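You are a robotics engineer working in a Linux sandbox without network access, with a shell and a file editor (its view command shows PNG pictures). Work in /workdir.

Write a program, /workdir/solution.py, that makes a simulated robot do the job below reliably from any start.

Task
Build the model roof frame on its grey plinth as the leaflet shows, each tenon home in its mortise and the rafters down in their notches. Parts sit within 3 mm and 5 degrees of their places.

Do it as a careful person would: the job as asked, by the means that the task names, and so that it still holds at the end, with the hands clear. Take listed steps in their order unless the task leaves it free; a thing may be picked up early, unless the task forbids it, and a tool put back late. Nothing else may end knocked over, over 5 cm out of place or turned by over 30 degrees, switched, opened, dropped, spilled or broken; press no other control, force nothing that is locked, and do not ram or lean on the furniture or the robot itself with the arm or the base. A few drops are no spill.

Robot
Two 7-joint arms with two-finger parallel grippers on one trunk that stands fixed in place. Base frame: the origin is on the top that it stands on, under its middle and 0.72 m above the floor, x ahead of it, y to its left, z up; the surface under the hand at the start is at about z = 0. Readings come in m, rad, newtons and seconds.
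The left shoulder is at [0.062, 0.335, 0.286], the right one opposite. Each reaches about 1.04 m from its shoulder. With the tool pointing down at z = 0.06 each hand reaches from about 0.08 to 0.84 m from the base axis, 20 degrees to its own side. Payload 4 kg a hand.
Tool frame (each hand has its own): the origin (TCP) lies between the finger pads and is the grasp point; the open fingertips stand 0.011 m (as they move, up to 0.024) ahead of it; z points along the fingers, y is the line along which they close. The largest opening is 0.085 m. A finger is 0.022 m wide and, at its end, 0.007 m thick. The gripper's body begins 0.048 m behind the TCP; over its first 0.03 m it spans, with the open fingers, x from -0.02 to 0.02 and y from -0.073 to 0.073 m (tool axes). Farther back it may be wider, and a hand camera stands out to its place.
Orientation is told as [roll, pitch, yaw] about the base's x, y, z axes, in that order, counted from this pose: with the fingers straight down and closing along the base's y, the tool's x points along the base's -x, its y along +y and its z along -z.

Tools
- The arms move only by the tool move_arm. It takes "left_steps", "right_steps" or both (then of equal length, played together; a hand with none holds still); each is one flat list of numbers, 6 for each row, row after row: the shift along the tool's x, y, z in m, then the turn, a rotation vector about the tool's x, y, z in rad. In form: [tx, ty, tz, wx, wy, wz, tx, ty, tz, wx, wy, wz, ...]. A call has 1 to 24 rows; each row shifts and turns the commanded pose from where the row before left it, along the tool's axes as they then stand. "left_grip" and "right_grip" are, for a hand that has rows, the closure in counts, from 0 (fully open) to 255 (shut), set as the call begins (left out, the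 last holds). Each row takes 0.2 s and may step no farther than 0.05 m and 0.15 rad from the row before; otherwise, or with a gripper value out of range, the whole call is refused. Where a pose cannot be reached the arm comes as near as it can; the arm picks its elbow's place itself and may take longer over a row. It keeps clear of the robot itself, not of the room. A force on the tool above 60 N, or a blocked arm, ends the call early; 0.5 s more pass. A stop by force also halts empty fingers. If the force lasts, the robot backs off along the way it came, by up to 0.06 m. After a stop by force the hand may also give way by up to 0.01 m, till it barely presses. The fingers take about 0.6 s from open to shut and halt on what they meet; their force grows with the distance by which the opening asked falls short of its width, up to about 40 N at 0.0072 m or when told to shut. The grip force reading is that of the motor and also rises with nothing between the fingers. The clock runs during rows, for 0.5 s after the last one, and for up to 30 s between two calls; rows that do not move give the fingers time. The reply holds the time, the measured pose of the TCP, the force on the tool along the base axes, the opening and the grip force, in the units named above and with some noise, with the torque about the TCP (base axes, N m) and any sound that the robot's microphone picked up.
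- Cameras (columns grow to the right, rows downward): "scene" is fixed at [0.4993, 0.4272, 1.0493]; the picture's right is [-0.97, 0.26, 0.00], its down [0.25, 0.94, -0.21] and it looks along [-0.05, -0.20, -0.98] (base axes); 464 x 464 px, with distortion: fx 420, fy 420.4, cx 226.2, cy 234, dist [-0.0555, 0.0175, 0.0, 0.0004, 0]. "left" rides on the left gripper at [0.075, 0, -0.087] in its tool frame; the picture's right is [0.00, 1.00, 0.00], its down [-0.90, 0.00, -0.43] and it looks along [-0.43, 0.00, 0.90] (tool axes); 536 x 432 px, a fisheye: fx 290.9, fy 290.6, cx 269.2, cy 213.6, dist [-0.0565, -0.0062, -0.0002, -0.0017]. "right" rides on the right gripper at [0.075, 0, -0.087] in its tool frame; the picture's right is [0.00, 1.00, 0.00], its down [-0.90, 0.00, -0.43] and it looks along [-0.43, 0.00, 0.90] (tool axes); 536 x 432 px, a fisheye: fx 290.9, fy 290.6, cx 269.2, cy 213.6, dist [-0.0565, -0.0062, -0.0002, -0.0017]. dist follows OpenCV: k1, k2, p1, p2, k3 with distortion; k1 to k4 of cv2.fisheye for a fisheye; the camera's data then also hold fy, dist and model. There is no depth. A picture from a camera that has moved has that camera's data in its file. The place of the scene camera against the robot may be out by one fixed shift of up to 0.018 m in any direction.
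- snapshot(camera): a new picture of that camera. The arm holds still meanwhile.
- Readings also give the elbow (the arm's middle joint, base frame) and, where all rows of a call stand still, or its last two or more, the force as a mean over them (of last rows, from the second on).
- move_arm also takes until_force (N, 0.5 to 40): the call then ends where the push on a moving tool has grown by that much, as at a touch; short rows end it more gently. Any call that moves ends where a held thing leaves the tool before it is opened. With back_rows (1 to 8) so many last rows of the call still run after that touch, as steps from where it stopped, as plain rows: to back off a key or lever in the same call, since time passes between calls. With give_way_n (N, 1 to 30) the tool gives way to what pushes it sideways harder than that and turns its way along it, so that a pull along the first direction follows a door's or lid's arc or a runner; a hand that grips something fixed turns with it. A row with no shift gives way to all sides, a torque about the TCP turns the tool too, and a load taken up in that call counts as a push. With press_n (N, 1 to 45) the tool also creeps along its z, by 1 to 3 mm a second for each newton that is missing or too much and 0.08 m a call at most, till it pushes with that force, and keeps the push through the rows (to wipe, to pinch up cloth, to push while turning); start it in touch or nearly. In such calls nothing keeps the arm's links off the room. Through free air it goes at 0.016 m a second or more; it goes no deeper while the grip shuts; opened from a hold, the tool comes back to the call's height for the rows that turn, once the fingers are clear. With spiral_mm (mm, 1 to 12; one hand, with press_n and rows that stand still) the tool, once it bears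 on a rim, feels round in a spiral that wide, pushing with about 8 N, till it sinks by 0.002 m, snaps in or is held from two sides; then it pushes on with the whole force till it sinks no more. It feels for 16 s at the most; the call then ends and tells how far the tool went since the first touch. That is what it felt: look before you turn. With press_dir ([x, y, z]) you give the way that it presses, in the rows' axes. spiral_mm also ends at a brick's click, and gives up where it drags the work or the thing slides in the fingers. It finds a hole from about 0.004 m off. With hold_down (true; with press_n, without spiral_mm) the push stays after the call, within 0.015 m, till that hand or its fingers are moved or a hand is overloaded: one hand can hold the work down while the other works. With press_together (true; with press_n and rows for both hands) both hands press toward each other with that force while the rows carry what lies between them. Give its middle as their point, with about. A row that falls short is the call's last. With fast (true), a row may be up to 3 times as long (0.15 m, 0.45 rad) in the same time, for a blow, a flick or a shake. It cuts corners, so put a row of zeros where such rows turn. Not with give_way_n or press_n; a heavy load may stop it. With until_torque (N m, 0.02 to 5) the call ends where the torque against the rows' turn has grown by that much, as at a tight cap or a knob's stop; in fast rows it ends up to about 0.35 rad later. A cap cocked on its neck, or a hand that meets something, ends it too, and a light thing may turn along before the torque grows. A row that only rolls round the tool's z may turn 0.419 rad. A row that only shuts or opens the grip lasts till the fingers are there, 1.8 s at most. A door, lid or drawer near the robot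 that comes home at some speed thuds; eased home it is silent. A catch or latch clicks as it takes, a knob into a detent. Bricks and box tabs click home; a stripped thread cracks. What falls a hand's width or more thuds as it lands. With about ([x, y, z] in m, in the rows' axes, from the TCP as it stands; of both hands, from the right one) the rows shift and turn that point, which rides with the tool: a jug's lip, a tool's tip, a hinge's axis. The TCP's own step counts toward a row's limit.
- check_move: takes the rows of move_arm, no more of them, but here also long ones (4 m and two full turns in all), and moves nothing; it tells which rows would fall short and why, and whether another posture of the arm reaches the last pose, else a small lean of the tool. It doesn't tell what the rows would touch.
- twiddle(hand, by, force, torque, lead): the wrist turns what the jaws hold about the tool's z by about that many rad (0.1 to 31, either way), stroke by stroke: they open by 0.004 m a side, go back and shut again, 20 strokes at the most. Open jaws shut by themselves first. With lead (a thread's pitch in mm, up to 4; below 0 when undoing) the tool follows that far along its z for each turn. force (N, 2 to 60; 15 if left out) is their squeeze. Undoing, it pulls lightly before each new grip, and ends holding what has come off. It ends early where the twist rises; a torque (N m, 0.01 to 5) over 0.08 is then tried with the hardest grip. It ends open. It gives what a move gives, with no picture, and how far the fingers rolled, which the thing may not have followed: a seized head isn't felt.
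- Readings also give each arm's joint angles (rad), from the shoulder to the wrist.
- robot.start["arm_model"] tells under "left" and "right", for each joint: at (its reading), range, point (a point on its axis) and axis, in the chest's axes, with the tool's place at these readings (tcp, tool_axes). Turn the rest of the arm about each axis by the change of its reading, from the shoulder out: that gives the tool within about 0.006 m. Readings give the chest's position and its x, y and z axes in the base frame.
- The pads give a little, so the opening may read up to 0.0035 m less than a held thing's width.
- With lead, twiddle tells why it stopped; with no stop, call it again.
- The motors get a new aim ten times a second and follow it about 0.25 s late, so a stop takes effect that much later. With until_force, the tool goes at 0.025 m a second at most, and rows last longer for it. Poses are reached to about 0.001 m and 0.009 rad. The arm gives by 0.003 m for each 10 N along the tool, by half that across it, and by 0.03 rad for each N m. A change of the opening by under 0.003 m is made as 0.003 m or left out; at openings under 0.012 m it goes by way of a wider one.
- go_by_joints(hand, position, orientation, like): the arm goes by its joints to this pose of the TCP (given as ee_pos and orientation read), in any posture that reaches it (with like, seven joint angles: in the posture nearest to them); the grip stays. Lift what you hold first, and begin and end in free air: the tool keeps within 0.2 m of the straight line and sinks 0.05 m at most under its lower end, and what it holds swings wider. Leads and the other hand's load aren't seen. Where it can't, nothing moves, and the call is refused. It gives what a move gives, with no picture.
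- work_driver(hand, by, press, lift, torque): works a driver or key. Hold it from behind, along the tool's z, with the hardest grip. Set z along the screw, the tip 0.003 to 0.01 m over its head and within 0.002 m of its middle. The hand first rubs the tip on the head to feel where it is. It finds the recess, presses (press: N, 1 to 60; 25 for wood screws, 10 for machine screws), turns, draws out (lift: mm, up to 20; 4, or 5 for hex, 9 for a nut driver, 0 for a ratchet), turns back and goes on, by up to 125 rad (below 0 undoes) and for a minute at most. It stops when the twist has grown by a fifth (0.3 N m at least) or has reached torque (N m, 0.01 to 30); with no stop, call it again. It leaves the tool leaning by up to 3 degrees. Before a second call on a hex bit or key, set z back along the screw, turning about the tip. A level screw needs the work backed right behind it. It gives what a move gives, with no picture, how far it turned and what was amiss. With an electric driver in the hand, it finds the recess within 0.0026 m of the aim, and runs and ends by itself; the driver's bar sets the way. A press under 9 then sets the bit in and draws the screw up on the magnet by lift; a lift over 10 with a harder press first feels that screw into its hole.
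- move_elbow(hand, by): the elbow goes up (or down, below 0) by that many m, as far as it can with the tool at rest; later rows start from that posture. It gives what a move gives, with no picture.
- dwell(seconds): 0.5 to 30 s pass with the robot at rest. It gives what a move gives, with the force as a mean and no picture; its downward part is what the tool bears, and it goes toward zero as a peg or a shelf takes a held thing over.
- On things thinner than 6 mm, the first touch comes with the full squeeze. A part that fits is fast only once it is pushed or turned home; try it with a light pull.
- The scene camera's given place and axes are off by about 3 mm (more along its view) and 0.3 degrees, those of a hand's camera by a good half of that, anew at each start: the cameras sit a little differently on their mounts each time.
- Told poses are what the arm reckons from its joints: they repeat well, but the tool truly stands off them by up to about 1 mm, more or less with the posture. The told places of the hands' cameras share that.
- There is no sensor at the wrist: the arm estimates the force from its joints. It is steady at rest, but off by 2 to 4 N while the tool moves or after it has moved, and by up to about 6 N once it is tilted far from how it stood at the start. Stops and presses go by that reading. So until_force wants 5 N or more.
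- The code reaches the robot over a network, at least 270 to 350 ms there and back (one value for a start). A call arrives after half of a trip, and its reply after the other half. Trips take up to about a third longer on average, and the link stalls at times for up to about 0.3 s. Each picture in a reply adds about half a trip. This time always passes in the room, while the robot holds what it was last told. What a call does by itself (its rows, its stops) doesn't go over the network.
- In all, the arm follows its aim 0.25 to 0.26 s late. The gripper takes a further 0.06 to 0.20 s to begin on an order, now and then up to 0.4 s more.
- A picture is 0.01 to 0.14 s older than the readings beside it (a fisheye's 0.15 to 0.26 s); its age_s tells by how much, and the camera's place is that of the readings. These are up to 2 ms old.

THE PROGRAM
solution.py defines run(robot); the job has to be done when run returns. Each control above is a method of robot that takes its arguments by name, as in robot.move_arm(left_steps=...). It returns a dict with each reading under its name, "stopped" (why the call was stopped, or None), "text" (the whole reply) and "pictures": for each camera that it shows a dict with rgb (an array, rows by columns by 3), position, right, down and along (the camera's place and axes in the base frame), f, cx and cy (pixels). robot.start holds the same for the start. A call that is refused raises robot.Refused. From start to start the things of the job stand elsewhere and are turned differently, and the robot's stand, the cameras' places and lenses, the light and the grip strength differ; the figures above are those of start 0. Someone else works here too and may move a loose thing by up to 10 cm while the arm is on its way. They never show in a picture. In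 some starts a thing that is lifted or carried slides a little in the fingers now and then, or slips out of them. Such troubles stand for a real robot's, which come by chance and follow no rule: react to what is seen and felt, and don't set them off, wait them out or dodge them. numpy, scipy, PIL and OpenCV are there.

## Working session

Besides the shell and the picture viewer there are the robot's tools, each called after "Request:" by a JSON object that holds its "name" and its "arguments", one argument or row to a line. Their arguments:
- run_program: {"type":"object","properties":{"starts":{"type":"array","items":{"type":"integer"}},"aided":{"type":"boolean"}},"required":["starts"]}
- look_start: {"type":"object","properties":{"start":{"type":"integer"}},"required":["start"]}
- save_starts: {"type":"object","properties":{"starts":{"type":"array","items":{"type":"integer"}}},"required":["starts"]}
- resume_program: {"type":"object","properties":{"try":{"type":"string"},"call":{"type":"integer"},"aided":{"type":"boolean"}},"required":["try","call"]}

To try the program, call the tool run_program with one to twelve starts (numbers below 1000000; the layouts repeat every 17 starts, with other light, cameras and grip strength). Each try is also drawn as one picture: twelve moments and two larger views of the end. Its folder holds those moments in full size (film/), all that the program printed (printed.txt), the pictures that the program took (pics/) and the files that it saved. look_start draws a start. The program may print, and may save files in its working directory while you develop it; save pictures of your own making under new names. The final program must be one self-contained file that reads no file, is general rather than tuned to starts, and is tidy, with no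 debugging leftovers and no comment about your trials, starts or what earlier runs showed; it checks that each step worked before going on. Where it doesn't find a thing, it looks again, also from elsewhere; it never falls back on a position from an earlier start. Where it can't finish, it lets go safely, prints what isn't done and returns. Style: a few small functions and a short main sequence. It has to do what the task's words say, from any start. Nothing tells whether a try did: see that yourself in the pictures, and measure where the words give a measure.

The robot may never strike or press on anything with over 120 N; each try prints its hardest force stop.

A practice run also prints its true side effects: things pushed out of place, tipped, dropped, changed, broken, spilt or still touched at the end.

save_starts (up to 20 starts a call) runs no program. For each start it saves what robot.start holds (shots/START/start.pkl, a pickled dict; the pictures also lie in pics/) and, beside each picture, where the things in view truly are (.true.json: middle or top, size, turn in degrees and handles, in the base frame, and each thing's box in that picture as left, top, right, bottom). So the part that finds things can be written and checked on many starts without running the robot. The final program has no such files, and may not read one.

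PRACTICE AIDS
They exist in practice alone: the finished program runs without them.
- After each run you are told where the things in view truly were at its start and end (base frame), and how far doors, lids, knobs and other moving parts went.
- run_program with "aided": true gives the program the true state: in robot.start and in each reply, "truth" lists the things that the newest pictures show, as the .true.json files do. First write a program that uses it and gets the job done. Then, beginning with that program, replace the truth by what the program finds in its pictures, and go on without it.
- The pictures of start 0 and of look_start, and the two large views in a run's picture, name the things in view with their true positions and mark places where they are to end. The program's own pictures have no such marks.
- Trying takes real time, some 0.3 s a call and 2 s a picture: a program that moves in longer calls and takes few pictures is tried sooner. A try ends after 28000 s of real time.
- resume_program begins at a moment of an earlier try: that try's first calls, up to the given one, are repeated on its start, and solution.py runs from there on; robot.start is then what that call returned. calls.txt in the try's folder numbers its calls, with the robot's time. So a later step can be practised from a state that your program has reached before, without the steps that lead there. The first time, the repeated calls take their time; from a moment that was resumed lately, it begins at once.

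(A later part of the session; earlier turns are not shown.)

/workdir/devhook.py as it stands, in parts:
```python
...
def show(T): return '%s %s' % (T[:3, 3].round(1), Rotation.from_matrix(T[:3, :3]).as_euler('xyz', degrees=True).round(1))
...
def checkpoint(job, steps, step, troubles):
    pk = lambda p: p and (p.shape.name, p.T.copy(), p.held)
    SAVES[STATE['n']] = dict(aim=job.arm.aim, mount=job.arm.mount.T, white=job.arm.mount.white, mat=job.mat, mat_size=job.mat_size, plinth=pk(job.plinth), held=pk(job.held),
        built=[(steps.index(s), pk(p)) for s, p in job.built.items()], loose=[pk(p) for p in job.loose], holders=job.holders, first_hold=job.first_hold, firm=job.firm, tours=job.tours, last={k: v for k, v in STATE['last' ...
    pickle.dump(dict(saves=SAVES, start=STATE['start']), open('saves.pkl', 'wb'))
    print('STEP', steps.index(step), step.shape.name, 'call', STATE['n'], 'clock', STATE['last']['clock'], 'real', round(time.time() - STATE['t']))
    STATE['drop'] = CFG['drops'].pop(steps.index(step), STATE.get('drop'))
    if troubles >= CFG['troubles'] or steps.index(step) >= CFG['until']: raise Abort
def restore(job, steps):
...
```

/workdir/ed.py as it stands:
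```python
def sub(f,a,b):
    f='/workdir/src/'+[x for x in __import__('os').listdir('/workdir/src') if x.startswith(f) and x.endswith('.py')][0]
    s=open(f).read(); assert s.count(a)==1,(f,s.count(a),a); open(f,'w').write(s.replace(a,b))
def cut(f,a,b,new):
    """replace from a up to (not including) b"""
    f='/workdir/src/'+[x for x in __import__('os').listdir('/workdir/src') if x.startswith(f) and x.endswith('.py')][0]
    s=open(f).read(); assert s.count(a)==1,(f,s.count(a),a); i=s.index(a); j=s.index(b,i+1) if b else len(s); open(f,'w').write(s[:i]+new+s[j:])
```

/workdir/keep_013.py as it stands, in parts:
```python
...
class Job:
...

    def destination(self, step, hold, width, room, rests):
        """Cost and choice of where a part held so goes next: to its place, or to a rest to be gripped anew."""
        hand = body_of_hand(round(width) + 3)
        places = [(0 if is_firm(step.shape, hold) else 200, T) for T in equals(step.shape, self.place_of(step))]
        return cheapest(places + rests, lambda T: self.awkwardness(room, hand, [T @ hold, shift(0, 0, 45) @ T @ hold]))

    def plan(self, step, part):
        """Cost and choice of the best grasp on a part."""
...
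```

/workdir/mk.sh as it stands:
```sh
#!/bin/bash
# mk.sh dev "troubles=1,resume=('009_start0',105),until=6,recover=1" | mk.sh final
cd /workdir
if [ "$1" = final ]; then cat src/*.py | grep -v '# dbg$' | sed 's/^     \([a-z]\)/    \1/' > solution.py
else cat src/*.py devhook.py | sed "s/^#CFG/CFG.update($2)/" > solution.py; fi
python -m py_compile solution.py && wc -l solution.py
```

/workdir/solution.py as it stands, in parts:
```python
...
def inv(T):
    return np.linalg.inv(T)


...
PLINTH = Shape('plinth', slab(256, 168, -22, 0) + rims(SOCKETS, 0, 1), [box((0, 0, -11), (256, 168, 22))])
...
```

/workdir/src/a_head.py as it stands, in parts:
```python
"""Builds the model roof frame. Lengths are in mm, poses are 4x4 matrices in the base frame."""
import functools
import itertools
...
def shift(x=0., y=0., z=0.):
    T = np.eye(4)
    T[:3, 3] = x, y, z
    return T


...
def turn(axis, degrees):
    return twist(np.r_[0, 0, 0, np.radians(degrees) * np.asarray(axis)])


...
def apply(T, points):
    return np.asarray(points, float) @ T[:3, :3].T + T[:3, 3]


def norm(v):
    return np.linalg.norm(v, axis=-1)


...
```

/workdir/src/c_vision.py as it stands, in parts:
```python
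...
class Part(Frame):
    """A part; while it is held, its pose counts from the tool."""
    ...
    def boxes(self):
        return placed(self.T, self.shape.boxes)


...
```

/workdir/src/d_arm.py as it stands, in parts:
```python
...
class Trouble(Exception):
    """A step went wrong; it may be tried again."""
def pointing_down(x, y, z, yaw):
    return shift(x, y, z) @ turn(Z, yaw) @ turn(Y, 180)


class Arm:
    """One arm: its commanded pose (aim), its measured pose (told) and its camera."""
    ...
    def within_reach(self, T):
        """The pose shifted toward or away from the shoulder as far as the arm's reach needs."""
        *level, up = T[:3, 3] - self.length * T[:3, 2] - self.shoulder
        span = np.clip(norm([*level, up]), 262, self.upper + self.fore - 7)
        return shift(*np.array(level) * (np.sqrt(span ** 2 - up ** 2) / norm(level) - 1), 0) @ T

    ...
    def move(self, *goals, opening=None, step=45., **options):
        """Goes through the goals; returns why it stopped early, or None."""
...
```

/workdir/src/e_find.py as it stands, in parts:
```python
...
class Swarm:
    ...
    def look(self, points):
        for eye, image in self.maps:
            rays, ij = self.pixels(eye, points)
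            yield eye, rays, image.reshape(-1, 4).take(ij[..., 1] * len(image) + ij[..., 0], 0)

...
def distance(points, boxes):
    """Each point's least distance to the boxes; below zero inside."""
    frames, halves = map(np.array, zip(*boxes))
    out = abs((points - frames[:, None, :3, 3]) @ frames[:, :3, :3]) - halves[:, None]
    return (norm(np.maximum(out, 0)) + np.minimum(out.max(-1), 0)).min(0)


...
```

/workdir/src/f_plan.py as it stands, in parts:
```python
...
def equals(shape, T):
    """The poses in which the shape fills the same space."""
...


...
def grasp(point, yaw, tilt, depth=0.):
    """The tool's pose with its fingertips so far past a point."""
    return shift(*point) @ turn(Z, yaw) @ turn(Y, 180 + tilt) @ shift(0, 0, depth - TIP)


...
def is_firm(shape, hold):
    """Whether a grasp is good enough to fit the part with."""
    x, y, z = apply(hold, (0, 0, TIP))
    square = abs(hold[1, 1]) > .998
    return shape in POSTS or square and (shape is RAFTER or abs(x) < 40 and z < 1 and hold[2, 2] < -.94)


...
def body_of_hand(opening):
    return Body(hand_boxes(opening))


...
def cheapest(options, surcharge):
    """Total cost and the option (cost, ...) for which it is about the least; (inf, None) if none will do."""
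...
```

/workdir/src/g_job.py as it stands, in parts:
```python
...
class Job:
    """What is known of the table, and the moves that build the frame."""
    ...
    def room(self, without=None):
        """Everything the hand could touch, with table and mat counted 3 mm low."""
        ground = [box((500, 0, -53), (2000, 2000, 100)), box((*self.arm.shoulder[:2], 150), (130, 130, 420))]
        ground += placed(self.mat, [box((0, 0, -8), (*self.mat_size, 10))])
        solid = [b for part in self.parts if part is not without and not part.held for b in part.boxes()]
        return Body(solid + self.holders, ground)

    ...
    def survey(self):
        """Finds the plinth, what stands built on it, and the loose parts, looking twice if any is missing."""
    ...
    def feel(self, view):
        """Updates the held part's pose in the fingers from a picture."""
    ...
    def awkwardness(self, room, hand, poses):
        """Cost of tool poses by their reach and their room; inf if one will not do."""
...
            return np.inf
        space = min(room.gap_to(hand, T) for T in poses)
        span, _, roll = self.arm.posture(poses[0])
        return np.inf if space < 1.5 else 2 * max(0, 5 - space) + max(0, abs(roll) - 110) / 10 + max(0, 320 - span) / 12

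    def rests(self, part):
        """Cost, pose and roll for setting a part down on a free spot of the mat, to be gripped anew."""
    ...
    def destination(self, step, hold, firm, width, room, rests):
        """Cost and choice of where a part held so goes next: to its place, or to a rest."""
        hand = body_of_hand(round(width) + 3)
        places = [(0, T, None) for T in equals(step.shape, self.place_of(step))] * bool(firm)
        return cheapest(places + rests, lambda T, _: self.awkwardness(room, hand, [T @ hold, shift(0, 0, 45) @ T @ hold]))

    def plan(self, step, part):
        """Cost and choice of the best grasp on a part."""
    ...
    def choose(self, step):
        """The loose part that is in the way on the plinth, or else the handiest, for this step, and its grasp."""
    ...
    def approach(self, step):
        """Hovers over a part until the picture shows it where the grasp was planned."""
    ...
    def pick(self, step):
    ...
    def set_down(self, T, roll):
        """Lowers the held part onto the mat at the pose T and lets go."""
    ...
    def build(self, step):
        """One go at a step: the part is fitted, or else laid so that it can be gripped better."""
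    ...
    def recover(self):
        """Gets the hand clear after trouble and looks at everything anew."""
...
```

```bash
cd /workdir; cat src/f_plan*; cat devhook.py
```

```text
# ---------------------------------------------------------------- the leaflet

class Step:
    """A part's place on the plinth, its joints (mouth, step that carries it) and how deep they go."""

    def __init__(self, shape, pose, depth, joints):
        self.shape, self.pose, self.depth = shape, pose, depth
        self.mouths, self.carriers = np.array([j[0] for j in joints], float), [j[1] for j in joints]


def leaflet():
    posts = {(x, y): Step(LONG, shift(x, y, 45.5), 10, [((x, y, 0), None)]) for x, y in SOCKETS[::-1]}
    ties = {x: Step(TIE, shift(x, 0, 78) @ turn(Z, 90), 31, [((x, y, 101), posts[x, y]) for y in (-55, 55)])
            for x in (85, -85)}
    plates = {y: Step(PURLIN, shift(0, y, 94), 15, [((x, y, 101), posts[x, y]) for x in (-85, 85)]) for y in (-55, 55)}
    kings = {x: Step(SHORT, shift(x, 0, 112), 12, [((x, 0, 86), ties[x])]) for x in (85, -85)}
    ridge = Step(PURLIN, shift(0, 0, 146), 12, [((x, 0, 150), kings[x]) for x in (-85, 85)])
    rafters = [Step(RAFTER, shift(x, 0, 119.5) @ turn(Z, 90), 6,
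                    [((x, -55, 102), plates[-55]), ((x, 55, 102), plates[55]), ((x, 0, 154), ridge)])
               for x in NOTCHES[::-1]]
    return [*posts.values(), *ties.values(), *plates.values(), *kings.values(), ridge, *rafters]


def equals(shape, T):
    """The poses in which the shape fills the same space."""
    return [T @ turn(Z, yaw) for yaw in range(0, 360, 90 if shape in POSTS else 180)]


def nearest_equal(shape, T, like):
    return min(equals(shape, T), key=lambda pose: norm(gap(pose, like)[3:]))


def misfit(part, T):
    """How far a part is from a pose, in mm and in degrees."""
    error = gap(nearest_equal(part.shape, T, part.T), part.T)
    return norm(error[:3]), np.degrees(norm(error[3:]))


def aligned(T, points, wanted, exact):
    """The pose T moved so that its points come near the wanted ones, and the exact ones onto them."""
    R = np.eye(4)
    R[:3, :3] = Rotation.align_vectors(*(np.vstack([p - p.mean(0), 5 * np.eye(3)]) for p in (wanted, points)))[0].as_matrix()
    return shift(*(wanted - apply(R, points))[exact].mean(0)) @ R @ T


# ---------------------------------------------------------------- grasps and free space

TIP = 24.


def grasp(point, yaw, tilt, depth=0.):
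    """The tool's pose with its fingertips so far past a point."""
    return shift(*point) @ turn(Z, yaw) @ turn(Y, 180 + tilt) @ shift(0, 0, depth - TIP)


def post_grasps(part):
    """Across the body, best below the upper shoulder and in line with the post."""
    frame, half = part.shape.boxes[1]
    for along, yaw, tilt, depth in itertools.product((1, 0, -1), range(0, 360, 90), range(-180, 180, 10), (6, 0, -3)):
        hold = frame @ grasp((0, 0, along * (half[2] - 12)), yaw, tilt, depth)
        yield abs(tilt) / 5 + 6 - depth + 5 * (1 - along), hold, hold, 18


def rafter_grasps(part):
    """By the faces at the apex, or else by the edges of a leg."""
    for yaw, tilt in itertools.product((0, 180), range(-50, 51, 10)):
        yield abs(tilt) / 5, *[grasp((0, 0, 39), yaw, tilt)] * 2, 12
    for (leg, _), side, along, yaw, tilt in itertools.product(RAFTER.boxes[:2], (-90, 90), (-16, 0, 16), (0, 180), range(-50, 51, 10)):
        hold = leg @ turn(X, side) @ grasp((along, 0, 11 * abs(np.sin(np.radians(tilt))) - 4), yaw, tilt)
        yield 25 + abs(tilt) / 10 + along * leg[0, 3] / 200, hold, hold, 16.4


def beam_grasps(part):
    """Across the upper face. A beam that lies far off turns into fingers that lean or stand askew, or has notches."""
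    face = max(range(0, 360, 90), key=lambda roll: (part.T @ turn(X, roll))[2, 2])
    wide, tall = (8, 9) if face % 180 else (9, 8)
    turns = [(lean, 0) for lean in range(-24, 25, 3)] + [(0, skew) for skew in (-45, -30, 30, 45)]
    for (lean, skew), catch in itertools.product(turns, (13, 10, 7.5, 5.5)):
        sin, cos = abs(np.sin(np.radians(lean))), np.cos(np.radians(lean))
        width = 2 * (wide * cos + tall * sin) / np.cos(np.radians(skew)) + 22 * abs(np.tan(np.radians(skew)))
        upright, leaning = turn(X, face), turn(X, face + lean)
        for along, yaw, tilt in itertools.product(np.linspace(-.75, .75, 7), (0, 180), range(-45, 46, 15)):
            point = along * part.shape.high[0], 0, tall * cos - wide * sin - catch + 11 * abs(np.sin(np.radians(tilt)))
            cost = abs(lean) + abs(skew) + abs(tilt) / 4 + 10 * abs(along) + (abs(catch - 5.5) if face else 90 / catch - 7)
            yield cost, leaning @ grasp(point, yaw + skew, tilt), upright @ grasp(point, yaw, tilt), width
    for yaw, tilt in itertools.product((90, 270) * (part.shape is PURLIN), [*range(-55, -10, 5), *range(15, 60, 5)]):
        in_notches = grasp((0, 0, 3.2), yaw, tilt, TIP - fingertip(66)) @ shift(11 * np.sign(tilt), 0, 0)
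        yield 10 + abs(tilt) / 5, in_notches, in_notches, 67


def grasps(part):
    """Cost, the tool's pose on the part before and after the fingers shut, and the width between them."""
    return (post_grasps if part.shape in POSTS else beam_grasps if part.shape in BEAMS else rafter_grasps)(part)


def is_firm(shape, hold):
    """Whether a grasp is good enough to fit the part with."""
    x, y, z = apply(hold, (0, 0, TIP))
    square = abs(hold[1, 1]) > .998
    return shape in POSTS or square and (shape is RAFTER or abs(x) < 40 and z < 1 and hold[2, 2] < -.94)


def lays(part):
    """Cost and pose for letting a part go on the mat, and by how much it then rolls onto its next face."""
    if part.shape not in BEAMS:
        return [(50, turn(Y, 90 * (part.shape in POSTS)), 0)]
    lying = 90 * round(np.arccos(np.clip(-part.T[2, 2] if part.held else part.T[2, 2], -1, 1)) / (np.pi / 2))
    return [(12, turn(X, lying - 50), -40), (100, turn(X, lying), 0)] if lying else [(50, np.eye(4), 0)]


def rolled(shape, T, degrees):
    """The pose T after the part has rolled about its lowest edge."""
    edge = shape.points[apply(T, shape.points)[:, 2].argmin()]
    return T @ shift(*edge) @ turn(X, degrees * np.sign(T[2, 1])) @ shift(*-edge)


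class Body:
    """Boxes and their edges, for measuring gaps."""

    def __init__(self, boxes, ground=()):
        self.solids, self.boxes, self.points = boxes, boxes + list(ground), wire(boxes)

    def gap_to(self, other, T):
        """Least distance to another body at the pose T."""
        seen = apply(inv(T), self.points)
        near = ((seen > other.points.min(0) - 30) & (seen < other.points.max(0) + 30)).all(1)
        return min(distance(apply(T, other.points), self.boxes).min(), distance(seen[near], other.boxes).min(initial=30))


@functools.cache
def body_of_hand(opening):
    return Body(hand_boxes(opening))


def holder_boxes(part):
    """The pieces of rack or stand under an upright post or rafter pair."""
    bars = [box((x, 0, 12), (28, 47, 25)) for x in (-79, 79)]
    pieces = [box((0, 0, 6), (49, 49, 12))] * (part.shape in POSTS) + bars * (part.shape is RAFTER)
    return placed(shift(*part.T[:2, 3], 9) @ turn(Z, heading(part.T)), pieces) * (part.T[2, 2] > .9).item()


def cheapest(options, surcharge):
    """Total cost and the option (cost, ...) for which it is about the least; (inf, None) if none will do."""
    best, patience = (np.inf, None), 12
    for option in sorted(options, key=lambda option: option[0]):
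        if option[0] >= best[0] or patience == 0:
            break
        total = option[0] + surcharge(*option[1:])
        patience -= total < np.inf
        if total < best[0]:
            best = total, option
    return best




# ---- development hooks
import pickle, time, traceback
np.set_printoptions(precision=2, suppress=True, linewidth=200)
LOG, STATE, SAVES = [], {'n': 0}, {}
CFG = dict(drops={}, troubles=1, resume=None, until=99)
#CFG
SH = {s.name: s for s in (PLINTH, LONG, SHORT, TIE, PURLIN, RAFTER)}
class Abort(Exception): pass
def show(T): return '%s %s' % (T[:3, 3].round(1), Rotation.from_matrix(T[:3, :3]).as_euler('xyz', degrees=True).round(1))
def deg(g): return np.r_[g[:3], np.degrees(g[3:])]
def checkpoint(job, steps, step, troubles):
    pk = lambda p: p and (p.shape.name, p.T.copy(), p.held)
    SAVES[STATE['n']] = dict(aim=job.arm.aim, mount=job.arm.mount.T, white=job.arm.mount.white, mat=job.mat, mat_size=job.mat_size, plinth=pk(job.plinth), held=pk(job.held),
        built=[(steps.index(s), pk(p)) for s, p in job.built.items()], loose=[pk(p) for p in job.loose], holders=job.holders, first_hold=job.first_hold, firm=job.firm, tours=job.tours, last={k: v for k, v in STATE['last'].items() if k != 'pictures'})
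    pickle.dump(dict(saves=SAVES, start=STATE['start']), open('saves.pkl', 'wb'))
    print('STEP', steps.index(step), step.shape.name, 'call', STATE['n'], 'clock', STATE['last']['clock'], 'real', round(time.time() - STATE['t']))
    STATE['drop'] = CFG['drops'].pop(steps.index(step), STATE.get('drop'))
    if troubles >= CFG['troubles'] or steps.index(step) >= CFG['until']: raise Abort
def restore(job, steps):
    STATE['job'] = job
    if not CFG['resume']: return False
    s = STATE['saved']; un = lambda p: p and Part(SH[p[0]], p[1], p[2])
    job.arm.read(s['last']); STATE['last'] = s['last']; job.arm.aim = s['aim']; job.arm.mount.T = s['mount']; job.arm.mount.white = s['white']
    job.mat, job.mat_size, job.plinth, job.held, job.holders, job.tours = s['mat'], s['mat_size'], un(s['plinth']), un(s['held']), s['holders'], s['tours']
    job.firm = s.get('firm', True); job.first_hold = s.get('first_hold'); job.built = {steps[i]: un(p) for i, p in s['built']}; job.loose = [un(p) for p in s['loose']]
    if CFG.get('recover'): job.recover()
    return True
class Spy:
    def __init__(s, robot): s.r, s.start, s.Refused = robot, STATE['start'], robot.Refused; STATE['last'] = robot.start
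    def __getattr__(s, name):
        def call(**kw):
            job = STATE.get('job'); drop = STATE.get('drop')
            if name == 'move_arm' and drop is not None and job.held and 'left_steps' in kw:
                rows = len(kw['left_steps']) // 6
                STATE['drop'] = drop - rows
                if drop <= rows:
                    STATE['drop'] = None; STATE['n'] += 2
                    r = s.r.move_arm(left_steps=kw['left_steps'][:6 * max(drop, 1)])
                    s.r.move_arm(left_steps=[0.] * 6, left_grip=int(255 - 3000 * r['left_width'] - 15))
                    r = dict(call(left_steps=[0.] * 12, left_grip=255)); r['stopped'] = 'emulated slip at %s' % r['left_ee_pos']
                    return r
            r = getattr(s.r, name)(**kw); STATE['n'] += 1
            if name == 'snapshot':
                job = STATE.get('job')
                world = [(p.shape.name, p.T.copy(), p.held) for p in job.parts] if job else None
                LOG.append(dict(n=STATE['n'], cam=kw['camera'], pic=dict(r['pictures'][kw['camera']]), truth=r.get('truth'), world=world, mount=job.arm.mount.T.copy() if job else None,
                                read={k: v for k, v in STATE['last'].items() if k not in ('pictures', 'truth', 'arm_model')}))
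            elif 'clock' in r:
                STATE['last'] = r
                if r['stopped'] and 'as was asked' not in r['stopped'] or 'reach' in r['text'] or 'sound' in r['text'] or 'heard' in r['text']:
                    print('  !!', STATE['n'], r['clock'], [l for l in r['text'].split('\n') if not l.startswith(('left_', 'right_', 'chest', 'clock', 'left joints', 'right joints'))], np.degrees(r['left_joint angles']).round(), r['left_width'], r['left_ee_pos'])
            return r
        return call
_run = run
def run(robot):
    import sys
    STATE['start'] = robot.start
    if CFG['resume']:
        d = pickle.load(open('/workdir/runs/%s/saves.pkl' % CFG['resume'][0], 'rb'))
        STATE['start'], STATE['saved'], STATE['n'] = d['start'], d['saves'][CFG['resume'][1]], CFG['resume'][1]
    STATE['t'] = time.time(); spy = Spy(robot); out = sys.stdout; sys.stdout = open('debug.txt', 'w', buffering=1)
    try: _run(spy)
    except Abort: print('aborted')
    except Exception: print(traceback.format_exc())
    finally:
        sys.stdout = out
        lines = open('debug.txt').readlines()
        print(''.join([l[:150].rstrip() + '\n' for l in lines[:-1] if l.startswith('Trouble')][:6] + lines[-1:])[:900], end='')
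        pickle.dump(dict(log=LOG, start=STATE['start']), open('log.pkl', 'wb'))
        print('real', round(time.time() - STATE['t']), 'cpu', round(time.process_time()), 'calls', STATE['n'], 'pics', len(LOG))

def drop_all(robot):
    job = Job(robot); steps = job.steps
    if not restore(job, steps):
        park(Arm(robot, 'right')); job.recover()
    rng = np.random.default_rng(int(abs(job.arm.mount.T[0, 3]) * 1e6) + CFG.get('seed', 0))
    for step in [s for s in steps if s not in job.built and s.shape.name[0] in CFG['kinds']]:
        STATE['drop'] = int(rng.integers(2, CFG.get('most', 16)))
        try:
            job.pick(step)
            c, choice = job.destination(step, inv(job.held.T), True, job.arm.opening, job.room(), [])
            job.travel(shift(0, 0, step.depth + 14) @ (choice[1] if choice else job.place_of(step)) @ inv(job.held.T))
            STATE['drop'] = 1; job.go(job.arm.aim)
        except Trouble as t: print('DROP', step.shape.name, STATE['n'], t)
        job.held = None
        job.arm.move(job.arm.within_reach(shift(0, 0, 40) @ job.arm.aim)); job.tour()
if CFG.get('kinds'): _run = drop_all
```

```bash
cd /workdir; cat src/g_job* src/h_main*
```

```text
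# ---------------------------------------------------------------- the work

COUNTS = {RAFTER: 4, LONG: 4, PURLIN: 3, TIE: 2, SHORT: 2}
SURE = .7
SURVEY = [(-120, 125, 175, -90), (-205, 10, 190, -90), (10, 20, 190, -90), (200, 0, 170, -90),
          (180, -10, 170, -260), (-20, 10, 190, -260), (-170, 50, 200, -180), (-160, -40, 175, -135)]


class Job:
    """What is known of the table, and the moves that build the frame."""

    def __init__(self, robot):
        self.robot, self.arm, self.steps = robot, Arm(robot, 'left'), leaflet()
        self.mat = self.plinth = self.held = self.first_hold = self.firm = None
        self.loose, self.built, self.holders, self.tours = [], {}, [], 0

    @property
    def parts(self):
        return [part for part in (self.plinth, *self.built.values(), *self.loose, self.held) if part]

    def place_of(self, step):
        return self.plinth.T @ step.pose

    # ------------------------------------------------------------ moving

    def room(self, without=None):
        """Everything the hand could touch, with table and mat counted 3 mm low."""
        ground = [box((500, 0, -53), (2000, 2000, 100)), box((*self.arm.shoulder[:2], 150), (130, 130, 420))]
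        ground += placed(self.mat, [box((0, 0, -8), (*self.mat_size, 10))])
        solid = [b for part in self.parts if part is not without and not part.held for b in part.boxes()]
        return Body(solid + self.holders, ground)

    def hand(self):
        return Body(hand_boxes(self.arm.opening) + (self.held.boxes() if self.held else []))

    def go(self, *poses, **options):
        """Moves the tool; any stop but a touch that was asked for is trouble."""
        stop = self.arm.move(*poses, **options)
        if stop and 'as was asked' not in stop:
            raise Trouble(stop)
        return stop

    def clear_above(self, T):
        """The tool's pose T, raised until hand and load have room."""
        room, hand = self.room(), self.hand()
        poses = [self.arm.within_reach(shift(0, 0, lift) @ T) for lift in range(0, 150, 5)]
        return next((pose for pose in poses if room.gap_to(hand, pose) > 12), poses[-1])

    def travel(self, goal, opening=None):
        """Goes up, across at the least height that clears everything, and down."""
        arm, room, hand = self.arm, self.room(), self.hand()
        arm.raise_elbow()
        for height in np.arange(min(arm.aim[2, 3], goal[2, 3]), 420, 15):
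            A, B = (arm.within_reach(shift(0, 0, max(0, height - T[2, 3])) @ T) for T in (arm.aim, goal))
            margin = 6 if norm(gap(A, B) * (1, 1, 1, 200, 200, 200)) < 100 else 16
            if all(room.gap_to(hand, arm.within_reach(T)) > margin for T in [A, B] + arm.between(A, B, 15)):
                return self.go(A, *map(arm.within_reach, arm.between(A, B)), goal, opening=opening)
        raise Trouble('no free way')

    # ------------------------------------------------------------ looking

    def locate_mat(self):
        picture = self.robot.snapshot(camera='scene')['pictures']['scene']
        found = find_mat(View(picture, np.eye(4), Frame(camera_pose(picture))))
        if found is None or found[1] < 300:
            raise Trouble('the mat is not in view')
        self.mat, self.mat_size = found[0], np.array(found[1:])

    def locate_plinth(self, views):
        """Fits the plinth where it was or where its colour shows; the first fit also calibrates the camera."""
        mount, old = self.arm.mount, self.plinth
        guesses = [old.T] * bool(old) if old else []
        guesses += (find_plinth(views, self.mat) or [])[:1]
        for guess in guesses:
            plinth = Part(PLINTH, guess)
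            cover = [Part(p.shape, guess @ inv(old.T) @ p.T) for p in self.built.values()] + [self.held] * bool(self.held)
            camera = {} if old else {mount: spread(3, .5)}
            adjust(views, [plinth], {plinth: spread((8, 8, .3), (.3, .3, 3)), **camera}, cover, (10, 8, 6, 5, 4, 3, 2, 2))
            adjust(views, [plinth], {plinth: spread((5, 5, .2), (.1, .1, 2)), **camera, **{v: spread(.5, .1) for v in views}}, cover)
            if support(views, [plinth], cover)[0] > .5:
                break
        else:
            raise Trouble('the plinth is not in view')
        for part in self.built.values():
            part.T = plinth.T @ inv(old.T) @ part.T
        if not old:
            patch = apply(plinth.T, ground_points((-60, 60, -40, 20), 10, 0)).reshape(-1, 3)
            mount.white = np.median(np.vstack([view.sample(view.project(patch)) for view in views]), 0)
        self.plinth = plinth

    def tour(self):
        """Pictures of the whole table, from other places each time."""
        if self.mat is None:
            self.locate_mat()
        top = max([122] + [apply(part.T, part.shape.points)[:, 2].max() for part in self.built.values()])
        top += self.hand().points[:, 2].max() + 30
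        aside = min(self.tours, 1) * 30 * np.array([np.cos(2.4 * self.tours), np.sin(2.4 * self.tours)])
        self.tours += 1
        raised = self.arm.within_reach(shift(0, 0, max(0, top + 20 - self.arm.aim[2, 3])) @ self.arm.aim)
        self.go(raised, opening=None if self.held else 85)
        views = []
        for x, y, z, yaw in SURVEY:
            self.arm.raise_elbow()
            self.go(self.arm.within_reach(self.mat @ pointing_down(*(aside + (x, y)), max(z, top), yaw)))
            views.append(self.arm.look())
        return views

    def missing(self, shape):
        return COUNTS[shape] - sum(part.shape is shape for part in self.parts)

    def survey(self):
        """Finds the plinth, what stands built on it, and the loose parts, looking twice if any is missing."""
        before, self.loose = self.loose, []
        for _ in range(2):
            views = self.tour()
            self.locate_plinth(views)
            self.review(views)
            evidence = Evidence(views)
            for least, shape in itertools.product((SURE, .62, .5), COUNTS):
                if self.missing(shape):
                    guesses = [part.T for part in before if part.shape is shape]
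                    guesses += evidence.peaks(shape, usual_poses(shape, self.plinth.T), self.missing(shape) + 12)
                    guesses += Swarm(evidence, shape, self.parts).peaks(12) if least < SURE else []
                    self.loose += find_parts(views, shape, guesses, self.missing(shape), self.parts, least)
            print('survey', STATE['n'], len(self.built), ' '.join('%s(%d,%d,%d,t%d)' % (p.shape.name[0] + '%.2f' % p.value, *p.T[:3, 3], round(np.degrees(np.arccos(p.T[2, 2])))) for p in self.loose))  # dbg
            if not any(map(self.missing, COUNTS)):
                break
        self.holders = self.holders or [b for part in self.loose for b in holder_boxes(part)]

    def review(self, views):
        """Strikes the topmost parts that are no longer home off the built ones, and adds any that are."""
        ready = [step for step in self.steps if all(c is None or c in self.built for c in step.carriers)]
        for step in ready[::-1]:
            if not any(step in other.carriers for other in self.built):
                part = self.built.pop(step, None) or Part(step.shape, self.place_of(step))
                if self.missing(step.shape) and self.is_seated(step, part, best_views(views, part.T)):
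                    self.built[step] = part

    def measure(self, views, spreads=None):
        """Fits the views to the plinth and what is built, and any given parts ({part: spread}) to the views."""
        free = {**{view: spread(.6, .06) for view in views}, **(spreads or {})}
        adjust(views, list(dict.fromkeys([self.plinth, *self.built.values(), *(spreads or {})])), free, self.parts)

    def is_seated(self, step, part, views):
        """Whether the pictures show the part at home in the step's place."""
        adjust(views, [part], {part: spread(1.2, 1.5)}, self.parts)
        mm, degrees = misfit(part, self.place_of(step))
        share = support(views, [part], self.parts)[0]
        print('  seated %s %.2f' % (part.shape.name, share), deg(gap(nearest_equal(part.shape, self.place_of(step), part.T), part.T)))  # dbg
        place = nearest_equal(part.shape, self.place_of(step), part.T)
        part.T = place @ twist(gap(place, part.T) * (1, 1, 0, 0, 0, 1))
        return share > .45 and mm < 2.5 and degrees < 4.8

    def feel(self, view):
        """Updates the held part's pose in the fingers from a picture."""
        part, before = self.held, self.held.T
        starts = [(before, .08, .3, .4), (self.first_hold, .04, .3, .4), (before, 0, 3, 4)]
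        for slid, tipped in itertools.product((0, 3, 6, 10, -5), (0, -4, 4, -10, 10)):
            starts.append((shift(0, 0, slid + 12) @ turn(Y, tipped) @ shift(0, 0, -12) @ self.first_hold, 0, 3, 4))
        fits = []
        for part.T, favour, mm, degrees in starts:
            adjust([view], [part], {part: in_fingers(part.T, mm, degrees)}, self.parts)
            fits.append((held_support(view, part, self.parts) + favour, part.T))
        share, part.T = max(fits, key=lambda fit: fit[0])
        if share < .7 or norm(deg(gap(inv(before), inv(part.T)))) > .8: print('    feel', STATE['n'], np.array([share] + [f[0] for f in fits[:3]]), deg(gap(inv(before), inv(part.T))))  # dbg
        if share < .35 or self.arm.opening < 5:
            raise Trouble('the %s is not in the fingers as it should be' % part.shape.name)

    # ------------------------------------------------------------ planning

    def awkwardness(self, room, hand, poses):
        """Cost of tool poses by their reach and their room; inf if one will not do."""
        if not all(T[2, 2] < -.33 and self.arm.reaches(T) for T in poses):
            return np.inf
        space = min(room.gap_to(hand, T) for T in poses)
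        span, _, roll = self.arm.posture(poses[0])
        return np.inf if space < 1.5 else 2 * max(0, 5 - space) + max(0, abs(roll) - 110) / 10 + max(0, 320 - span) / 12

    def rests(self, part):
        """Cost, pose and roll for setting a part down on a free spot of the mat, to be gripped anew."""
        shape, solids, spots, chosen = part.shape, self.room(part).solids, [], []
        lying = wire(placed(resting(shape, lays(part)[0][1], 0), shape.boxes[:2]), 15)
        for x, y, yaw in itertools.product(range(-200, 300, 20), range(-126, 127, 14), (0, 90)):
            T, inland = self.mat @ shift(x, y, 0) @ turn(Z, yaw), self.mat_size / 2 - abs(apply(turn(Z, yaw), lying)[:, :2] + (x, y))
            if inland.min() > 8 and 250 < norm(T[:2, 3] - self.arm.shoulder[:2]) < 700:
                spots.append((min(45, distance(apply(T, lying), solids).min()) + min(inland.min(), 60) / 6, T))
        for space, T in sorted(spots, key=lambda spot: -spot[0]):
            if space > 22 and all(norm(gap(T, other) * (1, 1, 1, 99, 99, 99)) > 40 for _, other in chosen):
                chosen.append((space + 5 * RANDOM.random(), T))
        return [(cost - space / 4, pose, roll) for space, T in chosen[:12] for cost, lay, roll in lays(part)
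                for yaw in (0, 180) for pose in equals(shape, T @ resting(shape, turn(Z, yaw) @ lay, 0))]

    def destination(self, step, hold, firm, width, room, rests):
        """Cost and choice of where a part held so goes next: to its place, or to a rest."""
        hand = body_of_hand(round(width) + 3)
        places = [(0, T, None) for T in equals(step.shape, self.place_of(step))] * bool(firm)
        return cheapest(places + rests, lambda T, _: self.awkwardness(room, hand, [T @ hold, shift(0, 0, 45) @ T @ hold]))

    def plan(self, step, part):
        """Cost and choice of the best grasp on a part."""
        here, room, rests, onward = self.room(), self.room(part), self.rests(part), {}

        def surcharge(reach, hold, width, slack):
            T = part.T @ reach
            cost = self.awkwardness(here, body_of_hand(round(width + slack)), [T, T @ shift(0, 0, -20), T @ shift(0, 0, -50)])
            key = hold.tobytes(), is_firm(part.shape, reach)
            if cost < np.inf and key not in onward:
                onward[key] = self.destination(step, hold, key[1], width, room, rests)[0]
            return cost + onward.get(key, np.inf)

        return cheapest([(*option, slack) for option in grasps(part) for slack in (12, 5.5)], surcharge)

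    # ------------------------------------------------------------ handling

    def choose(self, step):
        """The loose part that is in the way on the plinth, or else the handiest, for this step, and its grasp."""
        def rank(part):
            on_plinth = (abs(apply(inv(self.plinth.T), part.T[:3, 3])[:2]) < PLINTH.high[:2]).all()
            return abs(norm(part.T[:2, 3] - self.arm.shoulder[:2]) - 400) - 999 * on_plinth

        for part in sorted([part for part in self.loose if part.shape is step.shape], key=rank):
            cost, choice = self.plan(step, part)
            if choice:
                return part, choice
        raise Trouble('no %s that can be taken' % step.shape.name)

    def approach(self, step):
        """Hovers over a part until the picture shows it where the grasp was planned."""
        for attempt in range(3):
            part, (cost, reach, hold, width, slack) = self.choose(step)
            print('  pick', show(part.T), 'cost %.1f' % cost, show(reach @ turn(Y, 180)), round(width), slack)  # dbg
            self.travel(part.T @ reach @ shift(0, 0, -50), opening=width + slack)
            view, before = self.arm.look(), part.T
            adjust([view], [part], {part: loosely(part, 2, 1.5)}, self.parts)
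            others = [other for other in self.parts if other is not part]
            if support([view], [part], others)[0] < .65:
                part.T = max([part.T] + [rival.T for rival in find_parts([view] * 2, part.shape, [part.T], 1, others, 0)],
                             key=lambda T: support([view], [Part(part.shape, T)], others))
            share = support([view], [part], self.parts)
            print('  hover %.2f %d' % share, deg(gap(before, part.T)))  # dbg
            if share[0] < .45:
                break
            if max(misfit(part, before)) < 3:
                return part, reach, hold, width
        raise Trouble('the %s is not where it was seen' % step.shape.name)

    def pick(self, step):
        part, reach, hold, width = self.approach(step)
        pose = part.T @ reach
        self.go(pose @ shift(0, 0, -22))
        if self.go(pose, until_force=18) and norm(gap(self.arm.told, pose)[:3]) > 4:
            raise Trouble('the fingers met something')
        self.go(pose, opening=0)
        self.loose.remove(part)
        self.held = Part(part.shape, twist(gap(self.arm.told, pose) * (1, 0, 1, 0, 1, 0)) @ inv(hold), held=True)
        self.first_hold, self.firm = self.held.T, is_firm(part.shape, reach)
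        print('  gripped', self.arm.opening, deg(gap(self.arm.told, pose)), self.arm.force)  # dbg
        self.go(self.arm.within_reach(shift(0, 0, 25) @ pose), step=12)
        if not 7 < self.arm.opening < width + 2.7:
            raise Trouble('the grasp missed')

    def release(self, by):
        """Lets go of the part and draws the fingers back."""
        self.go(self.arm.aim, opening=self.arm.opening + by)
        self.held, back = None, self.arm.aim @ shift(0, 0, -25)
        self.go(back, self.arm.within_reach(shift(0, 0, 30) @ back), step=15)

    def set_down(self, T, roll):
        """Lowers the held part onto the mat at the pose T and lets go."""
        shape = self.held.shape
        self.travel(shift(0, 0, 15) @ T @ inv(self.held.T))
        self.feel(self.arm.look())
        self.go(shift(0, 0, -1.5) @ T @ inv(self.held.T), until_force=8)
        print('  down', deg(gap(T, self.arm.told @ self.held.T)), self.arm.force)  # dbg
        self.release(4 if roll or self.arm.opening > 30 else 9)
        self.loose.append(Part(shape, rolled(shape, T, roll)))
        print('  lies', show(self.loose[-1].T))  # dbg

    def mouths(self, step, hover):
        """Where the step's joints are now, from pictures taken beside them."""
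        carriers = [self.built[carrier] for carrier in step.carriers if carrier]
        views = []
        for side in (-1, 1) * (len(carriers) > 1):
            self.travel(self.clear_above(hover @ shift(-45, 35 * side, -10)))
            views.append(self.arm.look())
            self.feel(views[-1])
        if views:
            self.measure(views, {part: spread((.4, .4, .02), (.08, .08, 1)) for part in carriers})
        mouths = apply(self.plinth.T, step.mouths)
        for i, carrier in enumerate(step.carriers):
            if carrier:
                T = self.built[carrier].T
                mouths[i, :2] = apply(T @ inv(nearest_equal(carrier.shape, self.place_of(carrier), T)), mouths[i])[:2]
        if carriers: print('  mouths', (apply(inv(self.plinth.T), mouths) - step.mouths)[:, :2].ravel())  # dbg
        return mouths

    def fit(self, step, place):
        """Feels the held part into its joints, one after the other, and pushes it home; returns its pose."""
        hover = shift(0, 0, step.depth + 14) @ place
        mouths = self.mouths(step, hover @ inv(self.held.T))
        ends = apply(self.plinth.T, step.mouths) - step.depth * Z
        self.travel(hover @ inv(self.held.T))
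        inside, pushes = np.zeros(len(mouths), bool), 0
        for attempt in range(25):
            view = self.arm.look()
            self.feel(view)
            self.measure([view])
            pose = view.T @ self.held.T
            offsets = apply(pose @ inv(place), ends) - mouths
            heights = offsets[:, 2]
            inside = heights < np.where(inside, -1.5, -2.6)
            print('   ', STATE['n'], (offsets @ self.plinth.T[:3, :3]).ravel(), 'F', self.arm.force, 'err', deg(gap(self.arm.aim, self.arm.told))[:3], 'view', gap(view.told, view.T)[:3], '%.2f' % support([view], [self.plinth, *self.built.values()], self.parts)[0])  # dbg
            if support([view], [self.plinth, *self.built.values()], self.parts)[0] < .35:
                raise Trouble('the frame is not where it was')
            if pushes and heights.max() < 1 + .4 * pushes - step.depth:
                return pose

            def tool(heights, exact, aside=np.zeros(3)):
                wanted = mouths + np.outer(heights, Z) + np.outer(~inside, aside)
                return view.told @ inv(view.T) @ aligned(place, ends, wanted, exact) @ inv(self.held.T)

            if inside.all() and pushes < 5:
                level = np.ones(len(mouths))
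                self.go(tool(level * heights.mean() - 1, inside), tool(level * (-step.depth - 2), inside), until_force=10)
                pushes += 1
                continue
            sought = ~inside if len(inside) != 2 else np.arange(2) == np.argmin(inside)
            if not sought.any():
                break
            aside = .25 * np.sqrt(attempt) * np.array([np.cos(2.4 * attempt), np.sin(2.4 * attempt), 0])
            over = np.where(inside, -6., 2.5)
            lifted = shift(0, 0, 3 * (heights.min() < 2 and not inside.any())) @ self.arm.told
            self.go(lifted, *[tool(over, sought, aside)] * 2, tool(np.where(sought, -4.5, over), sought, aside), step=10)
            pushes = 0
        raise Trouble('the %s does not go in' % step.shape.name)

    def build(self, step):
        """One go at a step: the part is fitted, or else laid so that it can be gripped better."""
        if not self.held:
            self.pick(step)
        self.feel(self.arm.look())
        cost, choice = self.destination(step, inv(self.held.T), self.firm, self.arm.opening, self.room(), self.rests(self.held))
        if choice is None:
            raise Trouble('the %s cannot be brought anywhere as it is held' % step.shape.name)
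        _, place, roll = choice
        print('  destination %.1f' % cost, show(place), 'hold', show(inv(self.held.T) @ turn(Y, 180)))  # dbg
        if roll is not None:
            return self.set_down(place, roll)
        part = Part(step.shape, self.fit(step, place))
        self.release(9)
        view = self.arm.look()
        self.measure([view])
        if not self.is_seated(step, part, [view]):
            raise Trouble('the %s is not seated' % step.shape.name)
        self.built[step] = part

    def recover(self):
        """Gets the hand clear after trouble and looks at everything anew."""
        if self.held:
            self.arm.move(self.arm.aim, opening=0)
            if self.arm.opening < 5:
                self.held = None
        self.arm.move(self.arm.within_reach(shift(0, 0, 40) @ self.arm.aim))
        self.survey()


def park(arm):
    """Takes the idle arm up and out of the way."""
    arm.move(shift(0, 0, 380 - arm.aim[2, 3]) @ arm.aim, pointing_down(330, -230, 400, -20))


def run(robot):
    job = Job(robot)
    steps = job.steps
    surveyed = False
    troubles = 0  # dbg
    if restore(job, steps): surveyed = not CFG.get('recover')  # dbg
    else:  # dbg
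     park(Arm(robot, 'right'))
    for attempt in range(60):
        step = next((step for step in steps if step not in job.built), None)
        try:
            if not surveyed:
                job.recover()
                surveyed = True
            elif step:
                checkpoint(job, steps, step, troubles)  # dbg
                job.build(step)
                surveyed = len(job.built) < len(steps)
            else:
                return print('The frame is built.')
        except Trouble as trouble:
            print('Trouble:', trouble)
            troubles += 1  # dbg
            checkpoint(job, steps, step or steps[-1], troubles)  # dbg
            surveyed = False
    print('Not done: the', step.shape.name, 'and what follows it')
```

```bash
cd /workdir; cat ed.py; cp -r src src_bak15; cat > /tmp/e1.py <<'EOF'
from ed import *
cut('g', '    def destination(self', '    def plan(self', '''    def destination(self, step, hold, width, room, rests):
        """Cost and choice of where a part held so goes next: to the step's place, if there is a step, or to a rest."""
        hand = body_of_hand(round(width) + 3)
        places = [(0, T, None) for T in equals(step.shape, self.place_of(step))] if step else []
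        return cheapest(places + rests, lambda T, _: self.awkwardness(room, hand, [T @ hold, shift(0, 0, 45) @ T @ hold]))

''')
sub('g', '''            key = hold.tobytes(), is_firm(part.shape, reach)
            if cost < np.inf and key not in onward:
                onward[key] = self.destination(step, hold, key[1], width, room, rests)[0]
''', '''            key = hold.tobytes(), part.shape is step.shape and is_firm(part.shape, reach)
            if cost < np.inf and key not in onward:
                onward[key] = self.destination(key[1] and step, hold, width, room, rests)[0]
''')
cut('g', '    def choose(self', '    def approach(self', '''    def choose(self, step):
        """The handiest part for this step, first any that lies on the plinth, or else one that hems it in; and its grasp."""
        def rank(part):
            on_plinth = (abs(apply(inv(self.plinth.T), part.T[:3, 3])[:2]) < PLINTH.high[:2]).all()
            return abs(norm(part.T[:2, 3] - self.arm.shoulder[:2]) - 400) - 999 * on_plinth

        def nearness(part):
            return min([distance(apply(part.T, part.shape.core), other.boxes()).min() for other in wanted], default=np.inf)

        wanted = sorted([part for part in self.loose if part.shape is step.shape], key=rank)
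        neighbours = sorted([part for part in self.loose if part not in wanted and nearness(part) < 70], key=nearness)
        for part in wanted + neighbours:
            cost, choice = self.plan(step, part)
            if choice:
                return part, choice
        raise Trouble('no %s that can be taken' % step.shape.name)

''')
sub('g', "raise Trouble('the %s is not where it was seen' % step.shape.name)", "raise Trouble('the %s is not where it was seen' % part.shape.name)")
sub('g', "self.first_hold, self.firm = self.held.T, is_firm(part.shape, reach)", "self.first_hold, self.tries = self.held.T, 2 * is_firm(part.shape, reach)")
sub('g', "self.mat = self.plinth = self.held = self.first_hold = self.firm = None\n        self.loose, self.built, self.holders, self.tours = [], {}, [], 0",
 "self.mat = self.mat_size = self.plinth = self.held = self.first_hold = None\n        self.loose, self.built, self.holders, self.tours, self.tries = [], {}, [], 0, 0")
sub('g', '''    def place_of(self, step):''', '''    @property
    def to_do(self):
        return [step for step in self.steps if step not in self.built]

    def place_of(self, step):''')
cut('g', '    def build(self', '        part = Part(step.shape, self.fit', '''    def build(self, step):
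        """One go at a step: a part is fitted, or else laid down so that it can be gripped better."""
        if not self.held:
            self.pick(step)
        self.feel(self.arm.look())
        ready = self.tries and self.held.shape is step.shape
        cost, choice = self.destination(ready and step, inv(self.held.T), self.arm.opening, self.room(), self.rests(self.held))
        if choice is None:
            raise Trouble('the %s cannot be brought anywhere as it is held' % self.held.shape.name)
        _, place, roll = choice
        print('  destination %.1f' % cost, show(place), 'hold', show(inv(self.held.T) @ turn(Y, 180)))  # dbg
        if roll is not None:
            return self.set_down(place, roll)
        self.tries -= 1
''')
sub('g', '''        self.survey()
''', '''        self.survey()

    def give_up(self):
        """Lays down whatever is still held, on the mat or else where it is, and takes the hand clear."""
        arm, self.tries = self.arm, 0
        if self.held:
            with contextlib.suppress(Trouble):
                self.build(self.steps[0])
        if self.held:
            arm.move(arm.within_reach(shift(0, 0, -arm.aim[2, 3]) @ arm.aim), until_force=8)
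            arm.move(arm.aim, opening=arm.opening + 9)
        arm.move(arm.within_reach(shift(0, 0, 80) @ arm.aim))
''')
sub('a', 'import functools', 'import contextlib\nimport functools')
open('src/h_main.py','w').write('''

def park(arm):
    """Takes the idle arm up and out of the way."""
    arm.move(shift(0, 0, 380 - arm.aim[2, 3]) @ arm.aim, pointing_down(330, -230, 400, -20))


def run(robot):
    job, surveyed, patience = Job(robot), False, 40
    troubles = 0  # dbg
    if restore(job, job.steps): surveyed = not CFG.get('recover')  # dbg
    else:  # dbg
     park(Arm(robot, 'right'))
    while patience > 0 and (job.to_do or not surveyed):
        left = len(job.to_do)
        try:
            if surveyed:
                checkpoint(job, job.steps, job.to_do[0], troubles)  # dbg
                job.build(job.to_do[0])
                surveyed, patience = bool(job.to_do), patience - (len(job.to_do) == left)
            else:
                job.recover()
                surveyed = True
        except (Trouble, robot.Refused) as trouble:
            print('Trouble:', trouble)
            troubles += 1  # dbg
            checkpoint(job, job.steps, (job.to_do or job.steps)[0], troubles)  # dbg
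            surveyed, patience = False, patience - 2
    if patience > 0:
        return print('The frame is built.')
    job.give_up()
    print('Not done:', ', '.join(step.shape.name for step in job.to_do) or 'the last check')
''')
EOF
python /tmp/e1.py; sed -i 's/firm=job.firm/tries=job.tries/; s/job.firm = s.get(.firm., True)/job.tries = s.get("tries", 2)/; s/job.destination(step, inv(job.held.T), True, /job.destination(step, inv(job.held.T), /' devhook.py; ./mk.sh dev "troubles=4"; cat t18.py; cat t15.py | head -40
```

```text
def sub(f,a,b):
    f='/workdir/src/'+[x for x in __import__('os').listdir('/workdir/src') if x.startswith(f) and x.endswith('.py')][0]
    s=open(f).read(); assert s.count(a)==1,(f,s.count(a),a); open(f,'w').write(s.replace(a,b))
def cut(f,a,b,new):
    """replace from a up to (not including) b"""
    f='/workdir/src/'+[x for x in __import__('os').listdir('/workdir/src') if x.startswith(f) and x.endswith('.py')][0]
    s=open(f).read(); assert s.count(a)==1,(f,s.count(a),a); i=s.index(a); j=s.index(b,i+1) if b else len(s); open(f,'w').write(s[:i]+new+s[j:])
1479 solution.py
from t15 import *
for run in sys.argv[1:]:
    job,vs=quick(run); job.survey(leaflet()[0])
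    for step in leaflet():
        t=time.time()
        try: part,(cost,reach,hold,width,slack)=job.choose(step)
        except Trouble as e: print(e); continue
        t1=time.time()-t
        c,ch=job.destination(step,hold,is_firm(part.shape,reach),width,job.room(part),job.rests(part))
        if cost>12: print(run,step.shape.name[:5],'%.1fs'%t1,part.T[:2,3].round(),'cost %.0f'%cost,show(reach@turn(Y,180)),slack,'->%.0f'%c,ch[1][:3,3].round())
        job.loose.remove(part); job.built[step]=Part(step.shape,job.place_of(step))
from t9 import *
import dev; dev.STATE={"n":0}
def quick(run):
    d=pickle.load(open('/tmp/log%s.pkl'%run,'rb')); job=Job(Fake(d['start'])); V=[]
    for e in d['log']:
        if e['cam']=='scene': V.append(View(e['pic'],np.eye(4),Frame(camera_pose(e['pic']))))
        else: V.append(View(e['pic'],told_tool(e['read']),job.arm.mount,e['read']['left_width']*1000))
    m=find_mat(V[0]); job.mat,job.mat_size=m[0],np.array(m[1:]); job.tour=lambda:V[1:7]
    return job,V[1:7]
if __name__=='__main__':
    job,vs=quick('007_start16'); job.locate_plinth(vs)
    ev=Evidence(vs,(100,1050,-20,440))
    for s,T in ev.peaks(LONG,standing_poses(LONG,job.plinth.T),16):
        bv=best_views(vs,T); p=settle(bv,LONG,T,[job.plinth])
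        print('%.3f'%s,T[:2,3],p.shape.name,p.T[:3,3],'%.2f'%credit(bv,p,[]),[vs.index(v) for v in bv],['%.2f %d'%support([v],[p]) for v in vs])
    P=[Part(LONG,shift(373,325,66.5)@turn(Z,-3.5)),Part(SHORT,shift(326,327,48)@turn(Z,-3.5))]
    sheet('v/a.png',[draw(v,P,[],2) for v in (vs[0],vs[5])],2,.9)
```

```bash
cd /workdir; ls /tmp/log*.pkl; sed -i 's/job.survey(leaflet()\[0\])/job.survey()/; s/for step in leaflet()/for step in job.steps/; s/job.destination(step,hold,is_firm(part.shape,reach),width/job.destination(is_firm(part.shape,reach) and step,hold,width/' t18.py; time python t18.py 006_start1
```

```text
/tmp/log006_start1.pkl
/tmp/log006_start3.pkl
/tmp/log007_start11.pkl
/tmp/log007_start12.pkl
/tmp/log007_start13.pkl
/tmp/log007_start16.pkl
/tmp/log008_start2.pkl
/tmp/log009_start0.pkl
/tmp/log009_start4.pkl
  seated long post 0.23 [-0.09 -1.96  0.12 -2.14 -0.3  -0.89]
  seated long post 0.14 [ 0.53  0.07  0.67  0.1  -0.22 -0.06]
  seated long post 0.20 [ 0.55 -1.58  0.71 -1.96 -1.13  1.19]
  seated long post 0.19 [ 0.89  0.06 -0.1  -0.47 -1.26  0.81]
survey 0 0 r0.88(379,177,66,t0) r0.81(333,178,66,t0) r0.80(287,179,66,t0) r0.74(241,179,66,t0) l0.78(310,307,67,t0) l0.74(262,308,67,t1) l0.73(358,307,67,t0) l0.71(359,355,67,t1) n0.96(768,225,17,t0) n0.91(864,224,16,t0) n0.91(816,225,16,t0) t0.92(472,341,16,t0) t0.91(932,204,8,t90) s0.70(263,356,48,t1) s0.66(310,356,45,t178)
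006_start1 tie b 6.4s [864. 224.] cost 14 [-0.   -4.35 23.4 ] [ 0. 20. 90.] 5.5 ->39 [559. 350.  17.]
006_start1 short 2.2s [310. 357.] cost 35 [20.68  0.   -3.36] [180.  50. 180.] 12 ->38 [738. 263.  18.]
no notched beam that can be taken
real	0m44.339s
user	0m48.145s
sys	0m0.793s
```

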